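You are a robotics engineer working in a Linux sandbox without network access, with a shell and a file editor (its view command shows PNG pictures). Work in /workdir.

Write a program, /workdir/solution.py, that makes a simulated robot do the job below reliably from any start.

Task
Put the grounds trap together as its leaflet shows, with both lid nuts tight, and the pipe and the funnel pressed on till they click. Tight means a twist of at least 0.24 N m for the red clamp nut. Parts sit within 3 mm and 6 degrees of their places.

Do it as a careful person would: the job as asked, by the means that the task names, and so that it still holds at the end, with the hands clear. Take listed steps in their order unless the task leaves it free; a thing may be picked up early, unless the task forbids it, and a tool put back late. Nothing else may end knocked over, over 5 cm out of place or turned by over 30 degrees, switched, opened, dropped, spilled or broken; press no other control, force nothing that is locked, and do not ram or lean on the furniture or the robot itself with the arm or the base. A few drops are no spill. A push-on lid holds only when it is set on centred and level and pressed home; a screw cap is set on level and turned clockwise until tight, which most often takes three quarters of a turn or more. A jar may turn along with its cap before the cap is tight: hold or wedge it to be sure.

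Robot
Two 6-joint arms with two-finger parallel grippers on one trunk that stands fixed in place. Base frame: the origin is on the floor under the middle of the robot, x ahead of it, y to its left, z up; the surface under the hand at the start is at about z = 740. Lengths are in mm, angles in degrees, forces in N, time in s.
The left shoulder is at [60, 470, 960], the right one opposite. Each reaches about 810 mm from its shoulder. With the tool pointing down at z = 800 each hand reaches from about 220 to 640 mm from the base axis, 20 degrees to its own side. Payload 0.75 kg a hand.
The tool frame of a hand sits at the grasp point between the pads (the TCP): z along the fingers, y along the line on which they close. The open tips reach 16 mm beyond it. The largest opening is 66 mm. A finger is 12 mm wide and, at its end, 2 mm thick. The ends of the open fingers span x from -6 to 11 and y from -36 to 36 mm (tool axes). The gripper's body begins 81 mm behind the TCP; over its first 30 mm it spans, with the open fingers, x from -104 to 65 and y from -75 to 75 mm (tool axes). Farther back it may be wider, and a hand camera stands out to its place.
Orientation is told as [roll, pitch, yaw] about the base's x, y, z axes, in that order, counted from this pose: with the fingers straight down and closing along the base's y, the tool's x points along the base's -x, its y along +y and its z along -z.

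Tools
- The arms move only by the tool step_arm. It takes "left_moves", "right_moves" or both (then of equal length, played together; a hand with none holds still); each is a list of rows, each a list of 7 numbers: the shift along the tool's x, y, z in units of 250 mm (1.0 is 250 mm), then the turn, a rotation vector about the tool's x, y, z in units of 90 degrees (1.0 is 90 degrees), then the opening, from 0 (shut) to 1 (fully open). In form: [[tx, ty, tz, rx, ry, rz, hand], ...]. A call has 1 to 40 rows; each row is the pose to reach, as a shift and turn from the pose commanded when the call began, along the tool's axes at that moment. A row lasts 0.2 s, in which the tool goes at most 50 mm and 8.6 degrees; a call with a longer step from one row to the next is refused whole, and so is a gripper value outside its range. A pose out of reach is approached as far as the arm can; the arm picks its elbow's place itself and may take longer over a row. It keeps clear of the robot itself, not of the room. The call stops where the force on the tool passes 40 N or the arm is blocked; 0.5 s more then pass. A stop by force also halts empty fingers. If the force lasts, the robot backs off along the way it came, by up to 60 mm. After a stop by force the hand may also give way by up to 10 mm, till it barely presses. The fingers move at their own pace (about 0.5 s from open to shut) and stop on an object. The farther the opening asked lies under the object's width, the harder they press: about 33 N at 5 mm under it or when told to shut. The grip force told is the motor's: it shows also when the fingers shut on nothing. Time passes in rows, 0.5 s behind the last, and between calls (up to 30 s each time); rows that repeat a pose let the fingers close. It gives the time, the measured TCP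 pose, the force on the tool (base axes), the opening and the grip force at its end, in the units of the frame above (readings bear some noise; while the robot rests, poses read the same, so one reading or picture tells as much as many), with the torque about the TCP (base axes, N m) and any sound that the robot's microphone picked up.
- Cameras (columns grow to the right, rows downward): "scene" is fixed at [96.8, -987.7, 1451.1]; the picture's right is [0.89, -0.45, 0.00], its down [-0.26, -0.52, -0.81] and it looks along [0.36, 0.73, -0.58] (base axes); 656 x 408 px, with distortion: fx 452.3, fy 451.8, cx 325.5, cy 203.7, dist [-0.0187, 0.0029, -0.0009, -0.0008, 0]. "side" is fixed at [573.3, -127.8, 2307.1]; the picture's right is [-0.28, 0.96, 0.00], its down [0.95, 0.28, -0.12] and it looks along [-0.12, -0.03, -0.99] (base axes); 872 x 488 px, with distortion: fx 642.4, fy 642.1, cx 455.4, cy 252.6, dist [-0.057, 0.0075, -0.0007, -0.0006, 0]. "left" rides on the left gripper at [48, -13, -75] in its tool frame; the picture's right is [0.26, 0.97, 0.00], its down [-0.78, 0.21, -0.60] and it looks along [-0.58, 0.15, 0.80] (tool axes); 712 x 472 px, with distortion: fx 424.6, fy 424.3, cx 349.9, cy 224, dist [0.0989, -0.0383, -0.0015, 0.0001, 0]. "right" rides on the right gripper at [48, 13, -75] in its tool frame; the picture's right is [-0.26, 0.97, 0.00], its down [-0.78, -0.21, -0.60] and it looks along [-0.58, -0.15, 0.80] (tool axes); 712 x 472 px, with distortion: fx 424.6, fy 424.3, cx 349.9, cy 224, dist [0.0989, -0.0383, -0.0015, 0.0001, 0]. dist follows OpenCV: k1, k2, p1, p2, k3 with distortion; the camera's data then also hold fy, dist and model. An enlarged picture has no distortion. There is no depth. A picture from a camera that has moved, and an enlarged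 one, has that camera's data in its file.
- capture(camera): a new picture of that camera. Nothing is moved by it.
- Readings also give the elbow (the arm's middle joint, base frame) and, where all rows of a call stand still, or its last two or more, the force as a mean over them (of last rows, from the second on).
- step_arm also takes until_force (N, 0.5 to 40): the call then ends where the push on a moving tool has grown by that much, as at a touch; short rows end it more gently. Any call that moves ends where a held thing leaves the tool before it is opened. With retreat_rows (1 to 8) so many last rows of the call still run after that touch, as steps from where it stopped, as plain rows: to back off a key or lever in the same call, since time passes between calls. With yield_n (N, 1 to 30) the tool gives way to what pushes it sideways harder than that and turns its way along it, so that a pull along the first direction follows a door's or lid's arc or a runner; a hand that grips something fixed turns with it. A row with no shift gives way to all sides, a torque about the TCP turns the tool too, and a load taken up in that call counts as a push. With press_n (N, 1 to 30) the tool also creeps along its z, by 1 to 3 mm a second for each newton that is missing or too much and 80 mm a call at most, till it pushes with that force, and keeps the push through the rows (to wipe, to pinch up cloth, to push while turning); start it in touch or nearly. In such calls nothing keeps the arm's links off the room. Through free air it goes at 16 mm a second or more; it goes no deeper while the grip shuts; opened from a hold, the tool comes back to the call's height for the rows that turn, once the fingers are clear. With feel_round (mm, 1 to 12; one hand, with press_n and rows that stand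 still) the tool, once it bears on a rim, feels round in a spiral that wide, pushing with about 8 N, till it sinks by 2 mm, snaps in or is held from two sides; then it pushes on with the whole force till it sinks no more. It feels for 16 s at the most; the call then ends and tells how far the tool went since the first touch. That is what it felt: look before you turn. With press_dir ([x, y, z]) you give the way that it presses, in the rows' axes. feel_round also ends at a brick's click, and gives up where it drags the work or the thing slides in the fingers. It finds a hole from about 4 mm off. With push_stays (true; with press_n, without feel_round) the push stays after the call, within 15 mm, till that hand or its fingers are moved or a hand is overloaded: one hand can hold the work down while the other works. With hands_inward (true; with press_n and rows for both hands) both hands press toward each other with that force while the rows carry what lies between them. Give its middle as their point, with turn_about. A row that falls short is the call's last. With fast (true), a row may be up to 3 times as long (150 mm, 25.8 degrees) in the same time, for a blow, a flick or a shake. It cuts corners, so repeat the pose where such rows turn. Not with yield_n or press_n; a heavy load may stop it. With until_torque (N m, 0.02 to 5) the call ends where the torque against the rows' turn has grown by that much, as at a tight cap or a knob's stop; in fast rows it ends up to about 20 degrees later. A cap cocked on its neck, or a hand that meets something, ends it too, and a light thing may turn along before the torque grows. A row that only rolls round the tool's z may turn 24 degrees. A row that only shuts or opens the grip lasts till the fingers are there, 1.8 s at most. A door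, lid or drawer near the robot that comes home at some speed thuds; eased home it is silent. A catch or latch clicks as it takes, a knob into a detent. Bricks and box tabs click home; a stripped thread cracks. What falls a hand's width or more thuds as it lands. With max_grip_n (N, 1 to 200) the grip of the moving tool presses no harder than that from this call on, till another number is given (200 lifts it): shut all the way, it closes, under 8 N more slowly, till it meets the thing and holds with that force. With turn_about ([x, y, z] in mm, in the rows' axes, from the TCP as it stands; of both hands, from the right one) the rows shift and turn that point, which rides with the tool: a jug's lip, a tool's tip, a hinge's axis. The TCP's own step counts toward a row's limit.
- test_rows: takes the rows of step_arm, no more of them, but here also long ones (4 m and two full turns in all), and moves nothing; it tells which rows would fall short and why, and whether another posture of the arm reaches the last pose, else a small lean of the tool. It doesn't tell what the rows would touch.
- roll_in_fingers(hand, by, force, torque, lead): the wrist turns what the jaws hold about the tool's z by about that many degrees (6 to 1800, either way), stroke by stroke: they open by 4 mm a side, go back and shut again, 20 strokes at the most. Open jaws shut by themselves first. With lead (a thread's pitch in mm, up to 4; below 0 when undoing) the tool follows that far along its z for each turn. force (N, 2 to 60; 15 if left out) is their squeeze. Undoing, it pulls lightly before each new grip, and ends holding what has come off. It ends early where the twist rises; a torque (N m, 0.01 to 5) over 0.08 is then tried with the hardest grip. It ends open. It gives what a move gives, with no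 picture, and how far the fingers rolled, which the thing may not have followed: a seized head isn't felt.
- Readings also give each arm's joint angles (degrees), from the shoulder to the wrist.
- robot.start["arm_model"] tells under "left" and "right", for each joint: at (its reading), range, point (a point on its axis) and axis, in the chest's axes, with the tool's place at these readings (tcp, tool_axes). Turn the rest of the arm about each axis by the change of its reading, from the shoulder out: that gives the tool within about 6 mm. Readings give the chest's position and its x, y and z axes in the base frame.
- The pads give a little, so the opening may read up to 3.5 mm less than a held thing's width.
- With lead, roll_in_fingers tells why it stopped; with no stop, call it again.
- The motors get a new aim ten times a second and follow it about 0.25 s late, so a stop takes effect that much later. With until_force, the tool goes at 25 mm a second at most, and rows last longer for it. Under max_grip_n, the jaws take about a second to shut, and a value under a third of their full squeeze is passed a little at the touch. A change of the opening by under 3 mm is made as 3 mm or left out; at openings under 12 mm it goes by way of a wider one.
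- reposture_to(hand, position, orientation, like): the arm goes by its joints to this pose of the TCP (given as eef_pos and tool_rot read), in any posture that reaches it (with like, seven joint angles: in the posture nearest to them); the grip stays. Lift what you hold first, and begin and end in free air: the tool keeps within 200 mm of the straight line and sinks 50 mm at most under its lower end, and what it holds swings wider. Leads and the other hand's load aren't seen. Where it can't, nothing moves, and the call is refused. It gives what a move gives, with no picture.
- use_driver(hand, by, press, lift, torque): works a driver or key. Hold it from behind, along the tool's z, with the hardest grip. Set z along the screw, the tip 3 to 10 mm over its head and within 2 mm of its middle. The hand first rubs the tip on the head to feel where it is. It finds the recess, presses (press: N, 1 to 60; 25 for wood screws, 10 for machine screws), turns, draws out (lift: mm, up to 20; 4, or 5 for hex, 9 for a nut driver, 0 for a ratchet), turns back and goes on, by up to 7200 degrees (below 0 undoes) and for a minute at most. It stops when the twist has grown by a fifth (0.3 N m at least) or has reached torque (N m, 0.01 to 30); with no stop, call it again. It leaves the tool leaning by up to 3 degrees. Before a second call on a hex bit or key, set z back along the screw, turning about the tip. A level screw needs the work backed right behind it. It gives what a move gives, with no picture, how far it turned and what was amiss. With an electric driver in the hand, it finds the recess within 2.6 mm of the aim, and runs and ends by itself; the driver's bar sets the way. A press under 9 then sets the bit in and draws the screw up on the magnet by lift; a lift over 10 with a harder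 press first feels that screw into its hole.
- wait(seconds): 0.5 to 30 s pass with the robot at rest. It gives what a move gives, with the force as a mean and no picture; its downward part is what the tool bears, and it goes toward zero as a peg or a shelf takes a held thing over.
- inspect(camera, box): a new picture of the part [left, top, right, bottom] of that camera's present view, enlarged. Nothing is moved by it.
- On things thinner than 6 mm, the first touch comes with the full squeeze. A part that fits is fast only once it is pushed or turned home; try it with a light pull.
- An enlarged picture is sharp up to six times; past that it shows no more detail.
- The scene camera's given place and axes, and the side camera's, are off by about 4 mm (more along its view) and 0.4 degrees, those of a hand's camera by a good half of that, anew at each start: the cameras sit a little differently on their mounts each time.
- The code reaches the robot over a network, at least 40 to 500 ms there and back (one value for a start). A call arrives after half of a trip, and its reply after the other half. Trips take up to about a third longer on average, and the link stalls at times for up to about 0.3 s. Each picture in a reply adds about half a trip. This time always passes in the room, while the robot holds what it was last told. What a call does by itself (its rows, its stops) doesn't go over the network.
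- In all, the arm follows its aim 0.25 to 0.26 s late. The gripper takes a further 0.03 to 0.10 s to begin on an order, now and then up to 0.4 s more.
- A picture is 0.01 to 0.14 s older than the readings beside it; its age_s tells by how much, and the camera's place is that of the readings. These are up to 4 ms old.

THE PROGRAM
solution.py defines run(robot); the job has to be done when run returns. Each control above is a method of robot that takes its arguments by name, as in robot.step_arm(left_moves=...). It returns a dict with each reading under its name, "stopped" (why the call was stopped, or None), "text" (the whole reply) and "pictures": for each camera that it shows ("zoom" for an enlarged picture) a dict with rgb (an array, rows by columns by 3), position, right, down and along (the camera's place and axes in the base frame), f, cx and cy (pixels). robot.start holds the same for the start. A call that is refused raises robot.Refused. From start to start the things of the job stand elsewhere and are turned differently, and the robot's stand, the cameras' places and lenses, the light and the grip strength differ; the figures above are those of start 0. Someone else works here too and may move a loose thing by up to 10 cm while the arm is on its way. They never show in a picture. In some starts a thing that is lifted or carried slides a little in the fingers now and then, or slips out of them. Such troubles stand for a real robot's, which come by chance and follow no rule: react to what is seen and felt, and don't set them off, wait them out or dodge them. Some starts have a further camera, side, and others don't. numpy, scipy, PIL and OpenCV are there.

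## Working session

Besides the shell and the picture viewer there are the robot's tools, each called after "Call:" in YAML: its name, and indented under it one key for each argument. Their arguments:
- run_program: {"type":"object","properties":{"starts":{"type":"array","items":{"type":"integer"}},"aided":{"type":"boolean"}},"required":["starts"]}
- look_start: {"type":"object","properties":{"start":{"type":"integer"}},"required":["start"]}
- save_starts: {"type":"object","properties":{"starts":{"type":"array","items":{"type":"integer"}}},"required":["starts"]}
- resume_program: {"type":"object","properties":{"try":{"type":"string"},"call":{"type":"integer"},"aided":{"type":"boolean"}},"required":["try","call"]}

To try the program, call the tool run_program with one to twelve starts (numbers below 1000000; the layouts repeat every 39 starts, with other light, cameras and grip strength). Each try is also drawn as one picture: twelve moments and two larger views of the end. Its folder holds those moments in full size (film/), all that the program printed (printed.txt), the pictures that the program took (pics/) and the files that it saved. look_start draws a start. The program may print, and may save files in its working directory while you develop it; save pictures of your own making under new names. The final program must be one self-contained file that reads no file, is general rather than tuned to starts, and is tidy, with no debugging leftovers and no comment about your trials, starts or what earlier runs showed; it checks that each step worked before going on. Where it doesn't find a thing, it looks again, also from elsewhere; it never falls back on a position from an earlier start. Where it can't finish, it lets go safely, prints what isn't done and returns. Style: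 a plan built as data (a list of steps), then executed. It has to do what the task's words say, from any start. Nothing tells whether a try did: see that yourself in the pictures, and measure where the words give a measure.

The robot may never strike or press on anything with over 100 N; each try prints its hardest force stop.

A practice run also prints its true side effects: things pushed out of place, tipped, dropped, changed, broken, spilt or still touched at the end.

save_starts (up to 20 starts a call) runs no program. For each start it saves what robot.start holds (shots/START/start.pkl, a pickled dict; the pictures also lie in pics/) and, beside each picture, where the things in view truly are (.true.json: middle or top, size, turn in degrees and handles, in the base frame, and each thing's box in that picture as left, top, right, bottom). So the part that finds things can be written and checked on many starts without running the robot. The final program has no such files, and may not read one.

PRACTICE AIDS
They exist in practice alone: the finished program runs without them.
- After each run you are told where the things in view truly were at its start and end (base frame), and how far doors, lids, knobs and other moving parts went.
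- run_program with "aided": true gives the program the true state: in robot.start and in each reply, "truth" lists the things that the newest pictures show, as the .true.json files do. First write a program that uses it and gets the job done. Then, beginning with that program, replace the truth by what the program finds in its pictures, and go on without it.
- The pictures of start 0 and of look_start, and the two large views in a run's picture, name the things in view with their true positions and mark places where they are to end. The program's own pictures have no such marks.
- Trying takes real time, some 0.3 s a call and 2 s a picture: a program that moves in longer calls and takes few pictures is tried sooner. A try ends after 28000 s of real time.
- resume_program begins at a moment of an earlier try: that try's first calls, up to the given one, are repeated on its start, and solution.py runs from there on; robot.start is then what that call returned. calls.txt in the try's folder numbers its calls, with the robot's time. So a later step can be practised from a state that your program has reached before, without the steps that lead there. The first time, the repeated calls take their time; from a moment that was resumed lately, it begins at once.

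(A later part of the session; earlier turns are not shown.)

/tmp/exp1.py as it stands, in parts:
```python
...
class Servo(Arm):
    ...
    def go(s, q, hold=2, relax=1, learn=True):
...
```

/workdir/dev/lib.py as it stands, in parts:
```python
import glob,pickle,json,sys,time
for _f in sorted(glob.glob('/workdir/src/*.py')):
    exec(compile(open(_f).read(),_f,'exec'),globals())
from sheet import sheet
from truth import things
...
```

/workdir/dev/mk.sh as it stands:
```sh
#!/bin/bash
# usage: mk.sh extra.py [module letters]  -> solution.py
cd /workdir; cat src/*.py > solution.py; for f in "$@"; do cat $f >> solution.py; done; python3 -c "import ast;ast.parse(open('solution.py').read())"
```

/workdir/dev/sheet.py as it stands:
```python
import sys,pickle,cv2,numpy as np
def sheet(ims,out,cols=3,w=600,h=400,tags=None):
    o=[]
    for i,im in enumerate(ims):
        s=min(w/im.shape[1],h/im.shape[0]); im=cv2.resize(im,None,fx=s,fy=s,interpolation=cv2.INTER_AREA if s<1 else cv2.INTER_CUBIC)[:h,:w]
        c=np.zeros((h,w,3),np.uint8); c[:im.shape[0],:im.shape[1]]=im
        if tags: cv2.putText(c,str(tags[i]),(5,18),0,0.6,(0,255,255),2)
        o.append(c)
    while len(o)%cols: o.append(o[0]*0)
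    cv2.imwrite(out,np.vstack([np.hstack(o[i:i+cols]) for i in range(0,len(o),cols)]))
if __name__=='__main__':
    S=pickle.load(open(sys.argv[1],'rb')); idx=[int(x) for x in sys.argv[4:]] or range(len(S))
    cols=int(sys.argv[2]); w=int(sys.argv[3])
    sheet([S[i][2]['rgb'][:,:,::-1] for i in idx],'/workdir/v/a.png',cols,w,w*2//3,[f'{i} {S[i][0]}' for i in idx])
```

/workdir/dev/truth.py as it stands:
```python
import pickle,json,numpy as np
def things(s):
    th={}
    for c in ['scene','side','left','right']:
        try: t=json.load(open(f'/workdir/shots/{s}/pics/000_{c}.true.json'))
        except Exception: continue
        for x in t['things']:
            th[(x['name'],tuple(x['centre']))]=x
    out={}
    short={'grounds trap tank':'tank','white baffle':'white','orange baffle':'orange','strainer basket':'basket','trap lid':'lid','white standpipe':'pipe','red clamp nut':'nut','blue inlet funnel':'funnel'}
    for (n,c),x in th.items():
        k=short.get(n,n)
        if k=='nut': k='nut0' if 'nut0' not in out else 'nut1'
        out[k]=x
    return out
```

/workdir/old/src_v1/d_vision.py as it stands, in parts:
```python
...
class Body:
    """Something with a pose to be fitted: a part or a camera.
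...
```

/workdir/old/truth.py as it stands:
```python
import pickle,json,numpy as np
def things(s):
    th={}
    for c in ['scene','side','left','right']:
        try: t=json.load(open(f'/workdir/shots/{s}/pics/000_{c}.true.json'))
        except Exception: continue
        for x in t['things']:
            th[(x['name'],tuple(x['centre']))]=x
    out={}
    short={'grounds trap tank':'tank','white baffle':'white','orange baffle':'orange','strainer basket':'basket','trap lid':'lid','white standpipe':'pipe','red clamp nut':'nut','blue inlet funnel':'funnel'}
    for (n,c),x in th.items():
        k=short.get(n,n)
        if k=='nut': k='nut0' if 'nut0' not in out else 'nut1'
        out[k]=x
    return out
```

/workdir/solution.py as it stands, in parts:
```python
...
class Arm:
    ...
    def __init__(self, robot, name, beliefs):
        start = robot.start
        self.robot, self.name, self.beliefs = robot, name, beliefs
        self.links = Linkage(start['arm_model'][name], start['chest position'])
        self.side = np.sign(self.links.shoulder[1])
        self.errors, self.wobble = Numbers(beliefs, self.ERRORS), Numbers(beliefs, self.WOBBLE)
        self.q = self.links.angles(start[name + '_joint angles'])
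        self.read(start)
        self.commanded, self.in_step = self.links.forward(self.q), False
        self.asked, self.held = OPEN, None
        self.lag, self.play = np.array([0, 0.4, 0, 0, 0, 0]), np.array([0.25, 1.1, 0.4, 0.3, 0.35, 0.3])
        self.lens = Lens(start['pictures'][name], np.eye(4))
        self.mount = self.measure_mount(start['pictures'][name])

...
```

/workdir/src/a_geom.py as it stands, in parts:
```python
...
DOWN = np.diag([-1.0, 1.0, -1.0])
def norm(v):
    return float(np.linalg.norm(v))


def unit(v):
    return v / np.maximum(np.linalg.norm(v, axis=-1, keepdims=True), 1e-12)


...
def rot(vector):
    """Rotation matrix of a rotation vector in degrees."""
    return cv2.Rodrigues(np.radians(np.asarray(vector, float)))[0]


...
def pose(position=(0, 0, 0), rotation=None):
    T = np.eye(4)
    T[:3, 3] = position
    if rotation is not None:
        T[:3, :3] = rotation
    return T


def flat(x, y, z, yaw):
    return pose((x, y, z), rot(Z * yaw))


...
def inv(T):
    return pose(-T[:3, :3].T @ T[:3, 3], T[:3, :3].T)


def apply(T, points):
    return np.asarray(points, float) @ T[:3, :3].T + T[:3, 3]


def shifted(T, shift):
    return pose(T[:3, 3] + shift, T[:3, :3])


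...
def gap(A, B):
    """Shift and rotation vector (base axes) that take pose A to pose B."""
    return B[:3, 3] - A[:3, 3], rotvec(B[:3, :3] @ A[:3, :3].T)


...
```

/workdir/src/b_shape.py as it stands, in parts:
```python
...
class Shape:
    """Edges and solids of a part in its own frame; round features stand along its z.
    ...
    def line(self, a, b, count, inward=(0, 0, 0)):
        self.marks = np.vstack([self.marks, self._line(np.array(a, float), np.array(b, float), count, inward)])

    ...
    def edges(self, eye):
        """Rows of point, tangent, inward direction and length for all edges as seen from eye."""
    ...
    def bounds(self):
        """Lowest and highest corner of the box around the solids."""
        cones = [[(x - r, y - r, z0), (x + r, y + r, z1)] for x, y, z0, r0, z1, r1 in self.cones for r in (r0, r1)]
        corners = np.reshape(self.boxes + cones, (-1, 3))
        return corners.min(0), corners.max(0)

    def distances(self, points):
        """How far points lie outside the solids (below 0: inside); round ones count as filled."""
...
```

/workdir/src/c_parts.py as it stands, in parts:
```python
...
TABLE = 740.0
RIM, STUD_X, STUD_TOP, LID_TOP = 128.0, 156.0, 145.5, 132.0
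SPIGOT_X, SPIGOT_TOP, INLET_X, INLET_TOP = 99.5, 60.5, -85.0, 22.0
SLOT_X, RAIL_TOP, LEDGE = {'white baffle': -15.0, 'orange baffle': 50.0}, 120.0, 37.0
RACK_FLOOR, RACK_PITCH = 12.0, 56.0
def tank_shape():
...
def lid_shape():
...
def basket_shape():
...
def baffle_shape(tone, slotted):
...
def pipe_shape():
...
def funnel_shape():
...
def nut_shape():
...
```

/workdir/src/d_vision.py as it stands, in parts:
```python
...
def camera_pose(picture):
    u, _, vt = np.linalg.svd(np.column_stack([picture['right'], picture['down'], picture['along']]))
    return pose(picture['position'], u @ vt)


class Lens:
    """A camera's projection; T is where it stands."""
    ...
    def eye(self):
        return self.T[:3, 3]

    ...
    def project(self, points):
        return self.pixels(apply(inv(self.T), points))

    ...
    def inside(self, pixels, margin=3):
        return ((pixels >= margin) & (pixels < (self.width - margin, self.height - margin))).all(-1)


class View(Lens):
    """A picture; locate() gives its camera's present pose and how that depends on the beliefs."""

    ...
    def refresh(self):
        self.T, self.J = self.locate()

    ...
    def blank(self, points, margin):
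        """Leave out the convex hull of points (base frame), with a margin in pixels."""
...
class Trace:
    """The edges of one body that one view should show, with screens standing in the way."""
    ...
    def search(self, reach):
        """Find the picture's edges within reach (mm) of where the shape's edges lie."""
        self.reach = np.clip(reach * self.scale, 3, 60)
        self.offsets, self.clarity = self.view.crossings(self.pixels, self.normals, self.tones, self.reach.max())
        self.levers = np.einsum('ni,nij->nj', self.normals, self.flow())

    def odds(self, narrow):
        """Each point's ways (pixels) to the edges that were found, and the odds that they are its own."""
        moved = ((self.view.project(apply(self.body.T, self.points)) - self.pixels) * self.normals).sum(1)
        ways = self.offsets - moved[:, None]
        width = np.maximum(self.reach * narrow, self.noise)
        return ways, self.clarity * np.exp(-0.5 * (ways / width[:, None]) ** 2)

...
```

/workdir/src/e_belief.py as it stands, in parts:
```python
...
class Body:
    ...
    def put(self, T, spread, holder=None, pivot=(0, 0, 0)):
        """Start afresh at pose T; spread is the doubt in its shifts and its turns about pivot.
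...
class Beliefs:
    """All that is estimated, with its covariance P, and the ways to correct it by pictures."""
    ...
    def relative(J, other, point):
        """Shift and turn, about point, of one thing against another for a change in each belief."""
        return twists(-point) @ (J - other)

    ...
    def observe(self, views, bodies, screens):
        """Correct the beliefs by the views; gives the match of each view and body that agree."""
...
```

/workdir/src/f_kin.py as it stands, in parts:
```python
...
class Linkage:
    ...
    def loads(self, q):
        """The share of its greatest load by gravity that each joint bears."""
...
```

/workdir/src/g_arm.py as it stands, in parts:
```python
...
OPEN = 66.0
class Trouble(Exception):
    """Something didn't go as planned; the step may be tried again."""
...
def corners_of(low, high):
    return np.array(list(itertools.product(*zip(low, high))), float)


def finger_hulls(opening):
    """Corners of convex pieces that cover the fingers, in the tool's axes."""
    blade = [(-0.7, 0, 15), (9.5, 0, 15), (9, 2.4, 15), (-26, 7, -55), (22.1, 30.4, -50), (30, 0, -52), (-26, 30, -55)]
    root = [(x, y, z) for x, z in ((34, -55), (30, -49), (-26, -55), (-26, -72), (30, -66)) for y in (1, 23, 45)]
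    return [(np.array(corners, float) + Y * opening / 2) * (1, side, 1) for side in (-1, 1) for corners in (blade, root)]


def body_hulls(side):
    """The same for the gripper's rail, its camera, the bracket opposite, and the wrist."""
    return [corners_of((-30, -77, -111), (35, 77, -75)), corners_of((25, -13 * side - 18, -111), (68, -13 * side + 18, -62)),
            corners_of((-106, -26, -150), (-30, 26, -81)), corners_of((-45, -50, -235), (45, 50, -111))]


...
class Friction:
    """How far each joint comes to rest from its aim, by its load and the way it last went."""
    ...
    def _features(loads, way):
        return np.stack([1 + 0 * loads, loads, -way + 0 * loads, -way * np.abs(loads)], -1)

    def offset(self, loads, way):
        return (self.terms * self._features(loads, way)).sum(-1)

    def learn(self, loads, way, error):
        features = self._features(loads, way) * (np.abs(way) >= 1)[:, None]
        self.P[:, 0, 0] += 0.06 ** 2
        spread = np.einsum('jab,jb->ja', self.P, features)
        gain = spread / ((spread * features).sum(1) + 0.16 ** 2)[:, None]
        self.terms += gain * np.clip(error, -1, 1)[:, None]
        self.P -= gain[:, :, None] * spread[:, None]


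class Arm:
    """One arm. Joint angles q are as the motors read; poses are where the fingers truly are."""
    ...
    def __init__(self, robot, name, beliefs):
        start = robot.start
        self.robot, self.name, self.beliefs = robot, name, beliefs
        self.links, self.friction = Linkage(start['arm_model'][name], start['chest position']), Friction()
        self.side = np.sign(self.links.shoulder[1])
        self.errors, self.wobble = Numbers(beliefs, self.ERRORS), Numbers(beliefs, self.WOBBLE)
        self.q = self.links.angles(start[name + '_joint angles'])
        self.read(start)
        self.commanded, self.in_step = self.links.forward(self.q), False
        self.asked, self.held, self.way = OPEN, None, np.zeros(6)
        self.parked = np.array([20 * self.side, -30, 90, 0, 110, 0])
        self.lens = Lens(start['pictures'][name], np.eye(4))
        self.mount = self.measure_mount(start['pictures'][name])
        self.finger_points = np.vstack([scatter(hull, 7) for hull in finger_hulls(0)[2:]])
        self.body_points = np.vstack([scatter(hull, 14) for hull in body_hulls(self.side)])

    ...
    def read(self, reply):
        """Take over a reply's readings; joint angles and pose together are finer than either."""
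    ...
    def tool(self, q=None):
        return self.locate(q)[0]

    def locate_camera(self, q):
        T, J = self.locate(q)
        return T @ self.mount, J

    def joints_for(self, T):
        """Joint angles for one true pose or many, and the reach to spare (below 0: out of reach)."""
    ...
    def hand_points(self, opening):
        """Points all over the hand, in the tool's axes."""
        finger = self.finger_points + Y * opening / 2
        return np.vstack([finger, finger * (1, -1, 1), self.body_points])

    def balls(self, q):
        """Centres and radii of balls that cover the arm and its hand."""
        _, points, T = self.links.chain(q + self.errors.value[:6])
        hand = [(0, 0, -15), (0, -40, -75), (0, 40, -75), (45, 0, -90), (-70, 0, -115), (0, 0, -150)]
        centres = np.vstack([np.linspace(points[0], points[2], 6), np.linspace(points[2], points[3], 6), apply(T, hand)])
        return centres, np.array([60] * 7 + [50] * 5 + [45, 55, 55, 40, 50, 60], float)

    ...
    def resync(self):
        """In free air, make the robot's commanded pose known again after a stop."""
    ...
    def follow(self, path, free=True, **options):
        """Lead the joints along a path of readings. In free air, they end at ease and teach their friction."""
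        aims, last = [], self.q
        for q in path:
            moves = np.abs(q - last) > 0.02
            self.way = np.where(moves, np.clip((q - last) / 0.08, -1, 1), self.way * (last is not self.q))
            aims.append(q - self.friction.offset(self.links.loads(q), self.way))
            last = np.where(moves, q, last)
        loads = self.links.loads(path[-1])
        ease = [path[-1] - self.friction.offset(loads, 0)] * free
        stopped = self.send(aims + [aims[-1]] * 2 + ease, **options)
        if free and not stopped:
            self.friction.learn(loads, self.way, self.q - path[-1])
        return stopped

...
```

```bash
cd /workdir && python3 - <<'E'
s=open('src/g_arm.py').read()
a=s.index("        aims, last = [], self.q"); b=s.index("        loads = self.links.loads(path[-1])")
s=s[:a]+'''        aims, last, way = [], self.q, np.zeros(6)
        for q in path:
            moves = np.abs(q - last) > 0.06
            way, last = np.where(moves, np.sign(q - last), way), np.where(moves, q, last)
            aims.append(q - self.friction.offset(self.links.loads(q), way))
'''+s[b:]
s=s.replace("self.friction.learn(loads, self.way, self.q - path[-1])","self.friction.learn(loads, way, self.q - path[-1])")
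s=s.replace("self.asked, self.held, self.way = OPEN, None, np.zeros(6)","self.asked, self.held = OPEN, None")
s=s.replace("features = self._features(loads, way) * (np.abs(way) >= 1)[:, None]","features = self._features(loads, way) * np.abs(way)[:, None]")
open('src/g_arm.py','w').write(s)
s=open('src/d_vision.py').read()
s=s.replace('''        return ((pixels >= margin) & (pixels < (self.width - margin, self.height - margin))).all(-1)
''','''        return ((pixels >= margin) & (pixels < (self.width - margin, self.height - margin))).all(-1)

    def shows(self, pixels):
        return self.inside(pixels)
''')
open('src/d_vision.py','w').write(s)
E
cat > src/h_cell.py <<'E'


# ----------------------------------------------------------------------------------------------
# The cell: the parts and where they go, what is in the way, and looking
# ----------------------------------------------------------------------------------------------

FAR = 40.0


def spins(count):
    return [flat(0, 0, 0, 360 * k / count) for k in range(count)]


def grips_at(height, leans, across=(0,)):
    """Tool poses on a part's axis: leaning about the line of closing, which is turned from the part's y."""
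    return [pose(Z * height, rot(Z * yaw) @ rot(Y * lean) @ DOWN) for yaw in across for lean in leans]


class Part(Body):
    """A part of the kit: how it is gripped, the turns that leave it the same, and its seat on the tank."""

    def __init__(self, beliefs, name, shape, seat=(0, 0, 0), entry=0.0, grips=(), turns=spins(1), width=0.0, gap=9.0):
        super().__init__(beliefs, shape)
        self.name, self.seat, self.entry = name, pose(seat), entry
        self.grips, self.turns = np.array(grips), np.array(turns)
        self.width, self.opening = width, min(width + 2 * gap, OPEN)
        self.low, self.high = shape.bounds()
        self.middle = np.array([0, 0, self.high[2] / 2])
        self.points = np.vstack([shape.edges(np.array([0, 0, 1e4]))[:, :3], self.middle])
        self.known = False

    def rest(self, T, doubt, turn=None):
        """Believe the part to lie on the table at T, give or take so many mm and degrees."""
        self.put(T, [doubt, doubt, 0.3, 0.2, 0.2, doubt / 2 if turn is None else turn], pivot=self.middle)
        self.known = True

    def corners(self):
        return apply(self.T, corners_of(self.low, self.high))


def kit(beliefs):
    leans, flip = (0, -10, 10, -20, 20, -30, 30), pose(Z * 70, rot(X * 180))
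    parts = [
        Part(beliefs, 'tank', tank_shape()),
        Part(beliefs, 'standpipe', pipe_shape(), (SPIGOT_X, 0, 37), SPIGOT_TOP - 37,
             grips_at(56, (0, -10, 10)) + grips_at(42, (-45, 45)) + grips_at(35, (-90, 90)),
             spins(24) + [turn @ flip for turn in spins(24)], 39, 8),
        Part(beliefs, 'basket', basket_shape(), (-82.5, 0, LEDGE), RIM - LEDGE, grips_at(71, leans), spins(2), 12, 12),
        Part(beliefs, 'lid', lid_shape(), (0, 0, RIM), STUD_TOP - RIM, grips_at(29, leans, (0, 180)), spins(1), 12, 12),
        Part(beliefs, 'funnel', funnel_shape(), (INLET_X, 0, LID_TOP), INLET_TOP - 4, grips_at(48, leans[:5]), spins(24), 56)]
    for name, tone in (('white baffle', (1, 0, 0)), ('orange baffle', (0, 1, 1))):
        parts.append(Part(beliefs, name, baffle_shape(tone, name == 'white baffle'), (SLOT_X[name], 0, 4), RIM - 4,
                          grips_at(109, leans, (90,)), spins(2), 11))
    for name, x in (('first nut', -STUD_X), ('second nut', STUD_X)):
        parts.append(Part(beliefs, name, nut_shape(), (x, 0, LID_TOP), STUD_TOP - LID_TOP,
                          grips_at(17.5, leans[:5]), spins(24), 33, 8))
    return {part.name: part for part in parts}


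def fixture(beliefs, T, *boxes):
    body = Body(beliefs, Shape())
    for box in boxes:
        body.shape.box(*box)
    body.put(T, np.zeros(6))
    body.low, body.high = body.shape.bounds()
    return body


class Cell:
    """The robot, the parts and the fixtures, as far as they are known."""

    def __init__(self, robot):
        self.robot, self.beliefs = robot, Beliefs()
        self.arms = {name: Arm(robot, name, self.beliefs) for name in ('left', 'right')}
        self.parts = kit(self.beliefs)
        self.tank = self.parts['tank']
        self.fixtures = [fixture(self.beliefs, np.eye(4), ((-300, 176), (-620, 620), (785, 836)))]
        self.cameras, self.lenses = {}, {}
        for name, picture in robot.start['pictures'].items():
            self.lenses[name] = Lens(picture, np.eye(4))
            if name not in self.arms:
                self.cameras[name] = Body(self.beliefs)
                self.cameras[name].put(camera_pose(picture), [4.5] * 3 + [0.4] * 3)

    def other(self, arm):
        return next(other for other in self.arms.values() if other is not arm)

    def known(self):
        parts = [part for part in self.parts.values() if part.known]
        for part in parts:
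            part.refresh()
        return parts

    def solids(self, *without):
        """What stands in the way, but for parts in a hand."""
        held = [arm.held for arm in self.arms.values()]
        return [body for body in self.known() + self.fixtures if body not in (*without, *held)]

    @staticmethod
    def clearance(points, solids, table=True):
        """For each cloud of points, its distance from the solids and the table, up to FAR."""
        room = np.minimum(points[..., 2] - TABLE + 5, FAR) if table else np.full(points.shape[:-1], FAR)
        for body in solids:
            corners = apply(body.T, corners_of(body.low, body.high))
            near = points[..., 2] < corners[:, 2].max() + FAR
            some = points[near]
            near[near] = ((some > corners.min(0) - FAR) & (some < corners.max(0) + FAR)).all(-1)
            if near.any():
                room[near] = np.minimum(room[near], body.shape.distances(apply(inv(body.T), points[near])))
        return room.min(-1)

    def hand_clearance(self, arm, poses, opening, solids, load=None):
        """The clearance of a hand, and of the part in it, at each of the poses."""
        points = arm.hand_points(opening)
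        if load:
            points = np.vstack([points, apply(load.value, load.points)])
        poses = np.reshape(poses, (-1, 4, 4))
        return self.clearance(points @ poses[:, :3, :3].transpose(0, 2, 1) + poses[:, None, :3, 3], solids)

    def arm_clearance(self, arm, q, other_q=None):
        """The distance between the two arms, with their loads."""
        sides = []
        for one, at in ((arm, q), (self.other(arm), self.other(arm).q if other_q is None else other_q)):
            centres, radii = one.balls(at)
            if one.held:
                load = apply(one.tool(at) @ one.held.value, one.held.points[::8])
                centres, radii = np.vstack([centres, load]), np.r_[radii, np.full(len(load), 15)]
            sides.append((centres, radii))
        (a, r), (b, s) = sides
        return float((np.linalg.norm(a[:, None] - b, axis=2) - r[:, None] - s).min())

    def raised(self, arm, q, height):
        """Joint angles with the hand raised to a height, and drawn in as far as that needs."""
        T = arm.tool(q)
        if T[2, 3] >= height:
            return q
        inward = unit((arm.links.shoulder - T[:3, 3]) * (1, 1, 0))
        options, spare = arm.joints_for([shifted(T, Z * (height - T[2, 3]) + inward * k) for k in range(0, 160, 10)])
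        return options[np.argmax(spare > 0)] if spare.max() > 0 else q

    def route(self, arm, goal):
        """A clear way for the joints to goal, or None."""
        solids, opening = self.solids(), arm.opening
        ends = self.hand_clearance(arm, [arm.tool(), arm.tool(goal)], opening, solids, arm.held)
        for height, by_home in itertools.product((0, 860, 900, 940, 980, 1030, 1080), (False, True)):
            stops = [arm.q, self.raised(arm, arm.q, height), self.raised(arm, goal, height), goal]
            if by_home:
                stops[2:2] = [np.r_[q[0], arm.parked[1:5], q[5]] for q in stops[1:3]]
            if by_home and height < 1030:
                continue
            path = [goal]
            for a, b in reversed(list(zip(stops, stops[1:]))):
                count = int(np.ceil(max(np.abs(b - a)[:3].sum() / 4.5, np.abs(b - a).sum() / 8)))
                path = list(np.linspace(a, b, count, endpoint=False)) + path
            poses = np.array([arm.tool(q) for q in path])
            fars = np.linalg.norm(poses[:, None, :3, 3] - poses[[0, -1], :3, 3], axis=2)
            needed = np.minimum((ends - 2 + fars / 4).min(1), 28)
            if ((self.hand_clearance(arm, poses, opening, solids, arm.held) >= needed).all()
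                    and all(self.arm_clearance(arm, q) > 15 for q in path[1:])):
                return path[1:] or path
        return None

    def travel(self, arm, goal):
        """Take an arm to joint angles by a clear way; the other arm makes room if it has to."""
        arm.resync()
        path = self.route(arm, goal)
        if path is None and goal is not arm.parked:
            self.park(self.other(arm))
            path = self.route(arm, goal)
        if path is None:
            raise Trouble(f'no clear way for the {arm.name} arm')
        stopped = arm.follow(path)
        if stopped:
            raise Trouble(f'the {arm.name} arm was stopped: {stopped}')

    def park(self, arm):
        if np.abs(arm.q - arm.parked).max() > 5:
            self.travel(arm, arm.parked)

    def locator(self, camera):
        arm = self.arms.get(camera)
        return partial(arm.locate_camera, arm.q) if arm else self.cameras[camera].locate

    def view(self, camera, around=None):
        """A new picture with the robot blanked out, enlarged about some points if that is worth it."""
        lens, locate = self.lenses[camera], self.locator(camera)
        lens.T, size = locate()[0], np.array([lens.width, lens.height])
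        share = 1.0
        if around is not None:
            pixels = np.clip(lens.project(around), 0, size)
            share = max((np.ptp(pixels, axis=0) / size).max() * 1.1, 1 / 6)
        if share < 0.8:
            corner = np.clip((pixels.min(0) + pixels.max(0) - share * size) / 2, 0, (1 - share) * size)
            box = [int(edge) for edge in (*corner, *(corner + share * size))]
            picture = self.robot.inspect(camera=camera, box=box)['pictures']['zoom']
        else:
            picture = self.robot.capture(camera=camera)['pictures'][camera]
        return self.blanked(View(picture, locate), camera)

    def blanked(self, view, camera):
        for arm in self.arms.values():
            T, J = arm.locate()
            G = self.beliefs.relative(J, view.locate()[1], T[:3, 3])[:3]
            doubt, scale = np.sqrt(np.trace(G @ self.beliefs.P @ G.T)), view.f[0] / norm(T[:3, 3] - view.eye())
            for hull in finger_hulls(arm.opening) + body_hulls(arm.side) * (arm.name != camera):
                view.blank(apply(T, hull), 2 + (doubt + 0.4) * scale)
            if arm.name != camera:
                centres, radii = arm.balls(arm.q)
                for k in (*range(5), *range(6, 11)):
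                    corners = np.vstack([np.eye(3), -np.eye(3)]) * radii[k]
                    view.blank(np.vstack([centres[k] + corners, centres[k + 1] + corners]), doubt * scale)
        return view

    def look(self, cameras, parts, around=None):
        """Correct the beliefs by new pictures; gives the parts that were found."""
        views = [self.view(camera, around) for camera in cameras]
        return {part for _, part in self.beliefs.observe(views, parts, self.known())}

    def vantages(self, arm, target, distances, elevations):
        """Joint angles at which the arm's camera faces a target, with room all round."""
        poses = []
        for azimuth, elevation, distance in itertools.product(range(0, 360, 15), elevations, distances):
            facing = rot(Z * azimuth) @ rot(X * (-90 - elevation))
            poses.append(pose(target - distance * facing[:, 2], facing @ rot(X * -8)) @ inv(arm.mount))
        options, spare = arm.joints_for(poses)
        poses, options = np.array(poses)[spare > 10], options[spare > 10]
        return options[self.hand_clearance(arm, poses, arm.opening, self.solids()) > 30] if len(poses) else options

    def sight(self, arm, q, part):
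        """How many mm of a part's edges the arm's camera would see from joint angles q."""
        lens, other = self.lenses[arm.name], self.other(arm)
        lens.T = arm.locate_camera(q)[0]
        trace = Trace(lens, part, self.known())
        centres, radii = other.balls(other.q)
        hand = apply(other.tool(), other.hand_points(other.opening)[::3])
        centres, radii = np.vstack([centres[:12], hand]) - lens.eye(), np.r_[radii[:12], np.full(len(hand), 12)]
        rays = unit(apply(part.T, trace.points) - lens.eye())
        hidden = ((centres ** 2).sum(1) - (rays @ centres.T) ** 2 < radii ** 2).any(1)
        return float(trace.lengths[~hidden].sum())

    def watch(self, arm, part, keep_from=()):
        """Bring an arm's camera to a good view of a part, clear of where the other arm is to go."""
        part.refresh()
        target = apply(part.T, part.middle)
        options = [arm.q, *self.vantages(arm, target, (300, 380, 460), (30, 45))]
        options = [q for q in options if all(self.arm_clearance(arm, q, at) > 30 for at in (None, *keep_from))]
        merits = [self.sight(arm, q, part) / np.sqrt(norm(arm.locate_camera(q)[0][:3, 3] - target))
                  * (1 - np.abs(q - arm.q).max() / 1000) for q in options]
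        for k in np.argsort(merits)[::-1][:6]:
            if options[k] is arm.q:
                return
            if self.route(arm, options[k]):
                return self.travel(arm, options[k])
        self.park(arm)
E
cat > dev/hook.py <<'E'


# ---------------- dev hooks (never part of the final program) ----------------
import pickle as _pk, time as _tm, os as _os, traceback as _tb
np.set_printoptions(precision=1, suppress=True, linewidth=220)


class Spy:
    def __init__(s, robot, calls=0):
        s._r, s.start, s.Refused, s.calls, s.log, s.truth, s.pics = robot, robot.start, robot.Refused, calls, [], {}, 0
        s.note(robot.start)

    def note(s, reply):
        for t in reply.get('truth') or []:
            s.truth[t['name']] = t

    def __getattr__(s, name):
        if name.startswith('_'):
            raise AttributeError(name)

        def call(**kw):
            reply = getattr(s._r, name)(**kw)
            s.calls += 1
            s.pics += name in ('capture', 'inspect')
            s.note(reply)
            s.log.append((s.calls, name, kw, {k: v for k, v in reply.items() if k != 'pictures'}))
            return reply
        return call

    def __getstate__(s):
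        return {'calls': s.calls, 'truth': s.truth, 'pics': s.pics}

    def __setstate__(s, d):
        s.__dict__.update(d)


_learn, _fric = Friction.learn, []
def _learn_spy(self, loads, way, error):
    _fric.append((id(self), loads, way, error, self.offset(loads, way)))
    _learn(self, loads, way, error)
Friction.learn = _learn_spy

_observe, CELL = Beliefs.observe, [None]
def _overlay(view, bodies, screens):
    im = view.rgb[:, :, ::-1].copy()
    cs, _ = cv2.findContours(1 - view.free, cv2.RETR_LIST, cv2.CHAIN_APPROX_NONE)
    cv2.drawContours(im, cs, -1, (255, 0, 255), 1)
    for b in bodies:
        t = Trace(view, b, screens)
        if len(t.points):
            t.search(1.2)
            for p, n, q in zip(t.pixels, t.normals, t.odds(0.25)[1].max(1)):
                d = np.array([-n[1], n[0]]) * 2
                cv2.line(im, tuple(np.rint((p - d) * 16).astype(int)), tuple(np.rint((p + d) * 16).astype(int)), (0, 200, 0) if q > 0.3 else (0, 0, 255), 1, cv2.LINE_AA, 4)
    return im


def _observe_spy(self, views, bodies, screens):
    cell = CELL[0]
    n = cell.robot.calls
    _os.makedirs('look', exist_ok=True)
    slim = []
    for v in views:
        c = object.__new__(View); c.__dict__.update({k: x for k, x in v.__dict__.items() if k not in ('tones', '_slopes')}); slim.append(c)
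    _pk.dump((cell, slim, bodies, screens), open(f'look/{n:03d}.pkl', 'wb'))
    before = [b.locate()[0] for b in bodies]
    seen = {(v, b): Trace(v, b, screens).seen for v in views for b in bodies}
    t0 = _tm.process_time()
    m = _observe(self, views, bodies, screens)
    text = []
    for b, T in zip(bodies, before):
        g = gap(T, b.T)
        text.append('%s %s d%.1f/%.1f' % (b.name[:6], ','.join('%.2f(%d)' % (m.get((v, b), 0), seen[v, b]) for v in views), norm(g[0]), norm(g[1])))
    dbg('look %.1fs' % (_tm.process_time() - t0), ' | '.join(text))
    cv2.imwrite(f'look/{n:03d}.jpg', np.hstack([cv2.resize(_overlay(v, bodies, screens), (712, 472)) for v in views]), [1, 92])
    return m
Beliefs.observe = _observe_spy


def dbg(*a):
    with open('dbg.txt', 'a') as f:
        print('[%d]' % CELL[0].robot.calls, *a, file=f)


def checkpoint(cell, tag):
    _pk.dump(cell, open(f'cp_{cell.robot.calls:03d}.pkl', 'wb'))
    dbg('== checkpoint', tag, 't=%.0f' % max(a.reply['time'] for a in cell.arms.values()), 'pics', cell.robot.pics)


def restore(robot, path):
    cell = _pk.load(open(path, 'rb'))
    old = cell.robot
    spy = Spy(robot, old.calls); spy.truth, spy.pics = old.truth, old.pics
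    cell.robot = spy
    for a in cell.arms.values():
        a.robot = spy
    CELL[0] = cell
    return cell


def finish_log():
    _pk.dump((CELL[0].robot.log, _fric), open('log.pkl', 'wb'))


def from_truth(cell, truth):
    names = {'grounds trap tank': 'tank', 'strainer basket': 'basket', 'trap lid': 'lid', 'white standpipe': 'standpipe', 'blue inlet funnel': 'funnel',
             'white baffle': 'white baffle', 'orange baffle': 'orange baffle', 'red clamp nut': 'first nut'}
    for t in truth:
        n = names.get(t['name'])
        if not n:
            continue
        if n == 'first nut' and cell.parts[n].known:
            n = 'second nut'
        p, (x, y, z) = cell.parts[n], t['centre']
        if n == 'standpipe' and t['tilt'] > 45:
            p.rest(flat(x, y, TABLE + 19.5, t['yaw'] + 90) @ pose(-35 * X, rot(Y * 90)), 4, 4)
        elif 'baffle' in n:
            p.put(flat(x, y, TABLE + RACK_FLOOR, t['yaw']), [4, 4, 1, 2, 2, 2], pivot=p.middle); p.known = True
            if n[0] == 'w':
                cell.fixtures.append(fixture(cell.beliefs, flat(x, y, TABLE, t['yaw'] + 90), ((-62, 62), (-25, 81), (0, 32)), ((130, 400), (-760, -220), (0, 200))))
        else:
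            p.rest(flat(x, y, TABLE, t['yaw']), 4, 1.5)
E
cat > /tmp/e2.py <<'E'

def run(robot):
    cell=CELL[0]=Cell(Spy(robot)); from_truth(cell,robot.start['truth']); tank=cell.tank
    try:
        for arm in cell.arms.values(): cell.park(arm)
        for c in cell.cameras: cell.look([c],[tank],tank.corners())
        for arm in cell.arms.values():
            opts=cell.vantages(arm,apply(tank.T,tank.middle),(280,360),(40,55,70)); chosen=[]
            for k in range(3):
                d=[min([norm((q-c)*[2,2,2,1,1,.5]) for c in chosen+[arm.parked]]) for q in opts]; q=opts[int(np.argmax(d))]; chosen.append(q)
                cell.travel(arm,q); dbg(arm.name,'at',arm.q,'err',arm.q-q)
                cell.look([arm.name],[tank]); 
                others=[p for p in cell.known() if p is not tank]
            cell.park(arm)
        checkpoint(cell,'calibrated')
        L,R=cell.arms['left'],cell.arms['right']
        for T in (pose((330,40,980),rot(Z*20)@DOWN),pose((330,40,980),rot(Z*110)@DOWN)):
            cell.travel(L,L.joints_for(T)[0]); q=R.joints_for(pose((300,-380,1000),rot(Z*90)@rot(Y*-35)@DOWN))[0]; cell.travel(R,q)
            cell.look(['right','scene'],[tank],apply(L.tool(),L.hand_points(66)))
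    finally: finish_log()
E
dev/mk.sh dev/hook.py /tmp/e2.py
```

```text
(no output)
```

Call:
run_program:
  starts: [2]
  aided: true

```text
start 2: the program crashed; ended at 16 s after 5 calls; force stops 0; side effects: none; picture: runs/011_start2/film.png
truly, at the start (base frame, mm): grounds trap tank middle [438.0, 85.0, 813.0], turned 95.0 degrees; white baffle middle [470.0, 297.0, 811.0], turned -90.0 degrees; orange baffle middle [470.0, 354.0, 811.0], turned -90.0 degrees; strainer basket middle [321.0, 461.0, 780.0], turned -92.0 degrees; trap lid middle [398.0, -271.0, 758.0], turned 9.0 degrees; white standpipe middle [254.0, 65.0, 759.0], turned 101.0 degrees; red clamp nut middle [237.0, -54.0, 748.0], turned -29.0 degrees; red clamp nut middle [294.0, 168.0, 748.0], turned -50.0 degrees; blue inlet funnel middle [264.0, 274.0, 765.0], turned 59.0 degrees
truly, at the end (base frame, mm): grounds trap tank middle [438.0, 85.0, 813.0], turned 95.0 degrees; white baffle middle [470.0, 297.0, 811.0], turned -90.0 degrees; orange baffle middle [470.0, 354.0, 811.0], turned -90.0 degrees; strainer basket middle [321.0, 461.0, 780.0], turned -92.0 degrees; trap lid middle [398.0, -271.0, 758.0], turned 9.0 degrees; white standpipe middle [254.0, 65.0, 759.0], turned 101.0 degrees; red clamp nut middle [237.0, -54.0, 748.0], turned -29.0 degrees; red clamp nut middle [294.0, 168.0, 748.0], turned -50.0 degrees; blue inlet funnel middle [264.0, 274.0, 765.0], turned 59.0 degrees
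Traceback (most recent call last):
  File "solution.py", line 1464, in run
    for c in cell.cameras: cell.look([c],[tank],tank.corners())
                           ~~~~~~~~~^^^^^^^^^^^^^^^^^^^^^^^^^^^
  File "solution.py", line 1299, in look
    return {part for _, part in self.beliefs.observe(views, parts, self.known())}
                                ~~~~~~~~~~~~~~~~~~~~^^^^^^^^^^^^^^^^^^^^^^^^^^^^
  File "solution.py", line 1401, in _observe_spy
    _pk.dump((cell, slim, bodies, screens), open(f'look/{n:03d}.pkl', 'wb'))
    ~~~~~~~~^^^^^^^^^^^^^^^^^^^^^^^^^^^^^^^^^^^^^^^^^^^^^^^^^^^^^^^^^^^^^^^^
_pickle.PicklingError: Can't pickle <class '<run_path>.Cell'>: import of module '<run_path>' failed
```

```bash
cd /workdir && cat > dev/head.py <<'E'
import sys as _sys, types as _types
__name__ = 'sol'
_m = _sys.modules['sol'] = _types.ModuleType('sol')
def _get(n, _g=globals()):
    if n in _g: return _g[n]
    raise AttributeError(n)
_m.__getattr__ = _get
E
cat > dev/mk.sh <<'E'
#!/bin/bash
# usage: mk.sh            -> final solution.py
#        mk.sh extra.py.. -> dev build with hooks
cd /workdir
if [ $# -eq 0 ]; then cat src/*.py > solution.py; else cat dev/head.py src/*.py dev/hook.py "$@" > solution.py; fi
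python3 -c "import ast;ast.parse(open('solution.py').read())"
E
python3 - <<'E'
s=open('dev/lib.py').read()
s=s.replace("for _f in sorted(glob.glob('/workdir/src/*.py')):","_name=__name__\nfor _f in ['/workdir/dev/head.py']+sorted(glob.glob('/workdir/src/*.py')):")
s=s.replace("from sheet import sheet","_src=open('/workdir/dev/hook.py').read(); exec(_src[_src.index('class Spy'):_src.index('_learn, _fric')]+_src[_src.index('def from_truth'):],globals())\nsys.path.insert(0,'/workdir/dev')\nfrom sheet import sheet")
s+='''
def loadlook(run,n):
    cell,views,bodies,screens=pickle.load(open(glob.glob(f'/workdir/runs/{run}*/look/{n:03d}.pkl')[0],'rb'))
    out=[]
    for v in views:
        w=View(dict(rgb=v.rgb,f=v.f[0],fy=v.f[1],cx=v.middle[0],cy=v.middle[1],dist=v.dist),v.locate); w.free=v.free; out.append(w)
    return cell,out,bodies,screens
'''
open('dev/lib.py','w').write(s)
E
dev/mk.sh /tmp/e2.py
```

```text
(no output)
```

Call:
run_program:
  starts: [2]
  aided: true

```text
start 2: the program ran to its end; ended at 153 s after 39 calls; force stops 0; side effects: none; picture: runs/012_start2/film.png
truly, at the start (base frame, mm): grounds trap tank middle [438.0, 85.0, 813.0], turned 95.0 degrees; white baffle middle [470.0, 297.0, 811.0], turned -90.0 degrees; orange baffle middle [470.0, 354.0, 811.0], turned -90.0 degrees; strainer basket middle [321.0, 461.0, 780.0], turned -92.0 degrees; trap lid middle [398.0, -271.0, 758.0], turned 9.0 degrees; white standpipe middle [254.0, 65.0, 759.0], turned 101.0 degrees; red clamp nut middle [237.0, -54.0, 748.0], turned -29.0 degrees; red clamp nut middle [294.0, 168.0, 748.0], turned -50.0 degrees; blue inlet funnel middle [264.0, 274.0, 765.0], turned 59.0 degrees
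truly, at the end (base frame, mm): grounds trap tank middle [438.0, 85.0, 813.0], turned 95.0 degrees; white baffle middle [470.0, 297.0, 811.0], turned -90.0 degrees; orange baffle middle [470.0, 354.0, 811.0], turned -90.0 degrees; strainer basket middle [321.0, 461.0, 780.0], turned -92.0 degrees; trap lid middle [398.0, -271.0, 758.0], turned 9.0 degrees; white standpipe middle [254.0, 65.0, 759.0], turned 101.0 degrees; red clamp nut middle [237.0, -54.0, 748.0], turned -29.0 degrees; red clamp nut middle [294.0, 168.0, 748.0], turned -50.0 degrees; blue inlet funnel middle [264.0, 274.0, 765.0], turned 59.0 degrees; fuse carton middle [340.0, -560.0, 749.0], turned -6.0 degrees; valve seat carton middle [460.0, -580.0, 748.0], turned 2.0 degrees; brown mailer left inner wall middle [358.0, -681.0, 741.0], turned to 0.0 degrees (shut 90.0, open 0.0); brown mailer left wall top middle [358.0, -715.0, 741.0], turned to 0.0 degrees (shut 90.0, open 0.0)
truly, parts that move: brown mailer left inner wall turns from 90 (shut) to 0 (open) degrees: 0 at the start, 0 to 0 on the way, 0 at the end; brown mailer left wall top turns from 90 (shut) to 0 (open) degrees: 0 at the start, 0 to 0 on the way, 0 at the end
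```

```bash
cd /workdir/runs/012_start2 && cat dbg.txt; ls . look
```

```text
[5] look 0.2s tank 0.72(1540) d1.9/0.1
[6] look 0.3s tank 0.59(3196) d0.1/0.0
[8] left at [-87.4  61.8  35.4  74.4 115.2  92.3] err [-0.1  0.8  0.1 -0.  -0.1 -0. ]
[9] look 0.5s tank 0.68(2894) d2.1/0.0
[11] left at [-68.3 -16.7 135.7  85.7  34.1  90.7] err [-0.1  0.1 -0.2  0.2  0.1 -0.5]
[12] look 0.3s tank 0.71(2889) d0.8/0.1
[15] left at [ -3.   58.6  41.  -73.1 113.7 -59.4] err [ 0.2 -0.   1.   0.5 -0.2  0.9]
[16] look 0.3s tank 0.69(3035) d1.0/0.1
[20] right at [ 92.6  50.7  56.6 -78.2  89.1 -88.5] err [-0.2  0.5 -0.2  0.2  0.  -0.6]
[21] look 0.5s tank 0.69(2803) d0.2/0.0
[23] right at [ 41.9  20.6 104.2  97.   29.2  50.7] err [-0.   0.4 -0.   0.4 -0.5 -0.5]
[24] look 0.3s tank 0.54(2782) d0.2/0.1
[27] right at [ 66.    3.8 113.9 -88.7  18.8 -96.8] err [-0.1  0.1  0.1  0.   0.1 -0. ]
[28] look 0.3s tank 0.72(2961) d0.2/0.0
[30] == checkpoint calibrated t=130 pics 8
[35] look 0.0s tank 0.00(16),0.70(844) d0.1/0.0
[39] look 0.2s tank 0.46(93),0.70(1063) d0.1/0.0
.:
calls.txt
cp_030.pkl
dbg.txt
film
film.png
log.pkl
look
pics
printed.txt
solution.py

look:
005.jpg
005.pkl
006.jpg
006.pkl
009.jpg
009.pkl
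012.jpg
012.pkl
016.jpg
016.pkl
021.jpg
021.pkl
024.jpg
024.pkl
028.jpg
028.pkl
035.jpg
035.pkl
039.jpg
039.pkl
```

```bash
cd /workdir && cat > dev/lk.py <<'E'
import sys,glob,cv2,numpy as np
# lk.py RUN n1 n2 ... : sheet of look overlays
run=sys.argv[1]; ims=[]
for n in sys.argv[2:]:
    im=cv2.imread(glob.glob(f'/workdir/runs/{run}*/look/{int(n):03d}.jpg')[0])
    for k in range(im.shape[1]//712):
        c=im[:,712*k:712*k+712].copy(); cv2.putText(c,n,(5,20),0,0.7,(0,255,255),2); ims.append(c)
cols=2 if len(ims)>1 else 1
if len(ims)>4: cols=3; ims=[cv2.resize(i,(534,354),interpolation=cv2.INTER_AREA) for i in ims]
while len(ims)%cols: ims.append(ims[0]*0)
cv2.imwrite('/workdir/v/a.png',np.vstack([np.hstack(ims[i:i+cols]) for i in range(0,len(ims),cols)]))
E
python3 dev/lk.py 012 35 39
```

```text
(no output)
```

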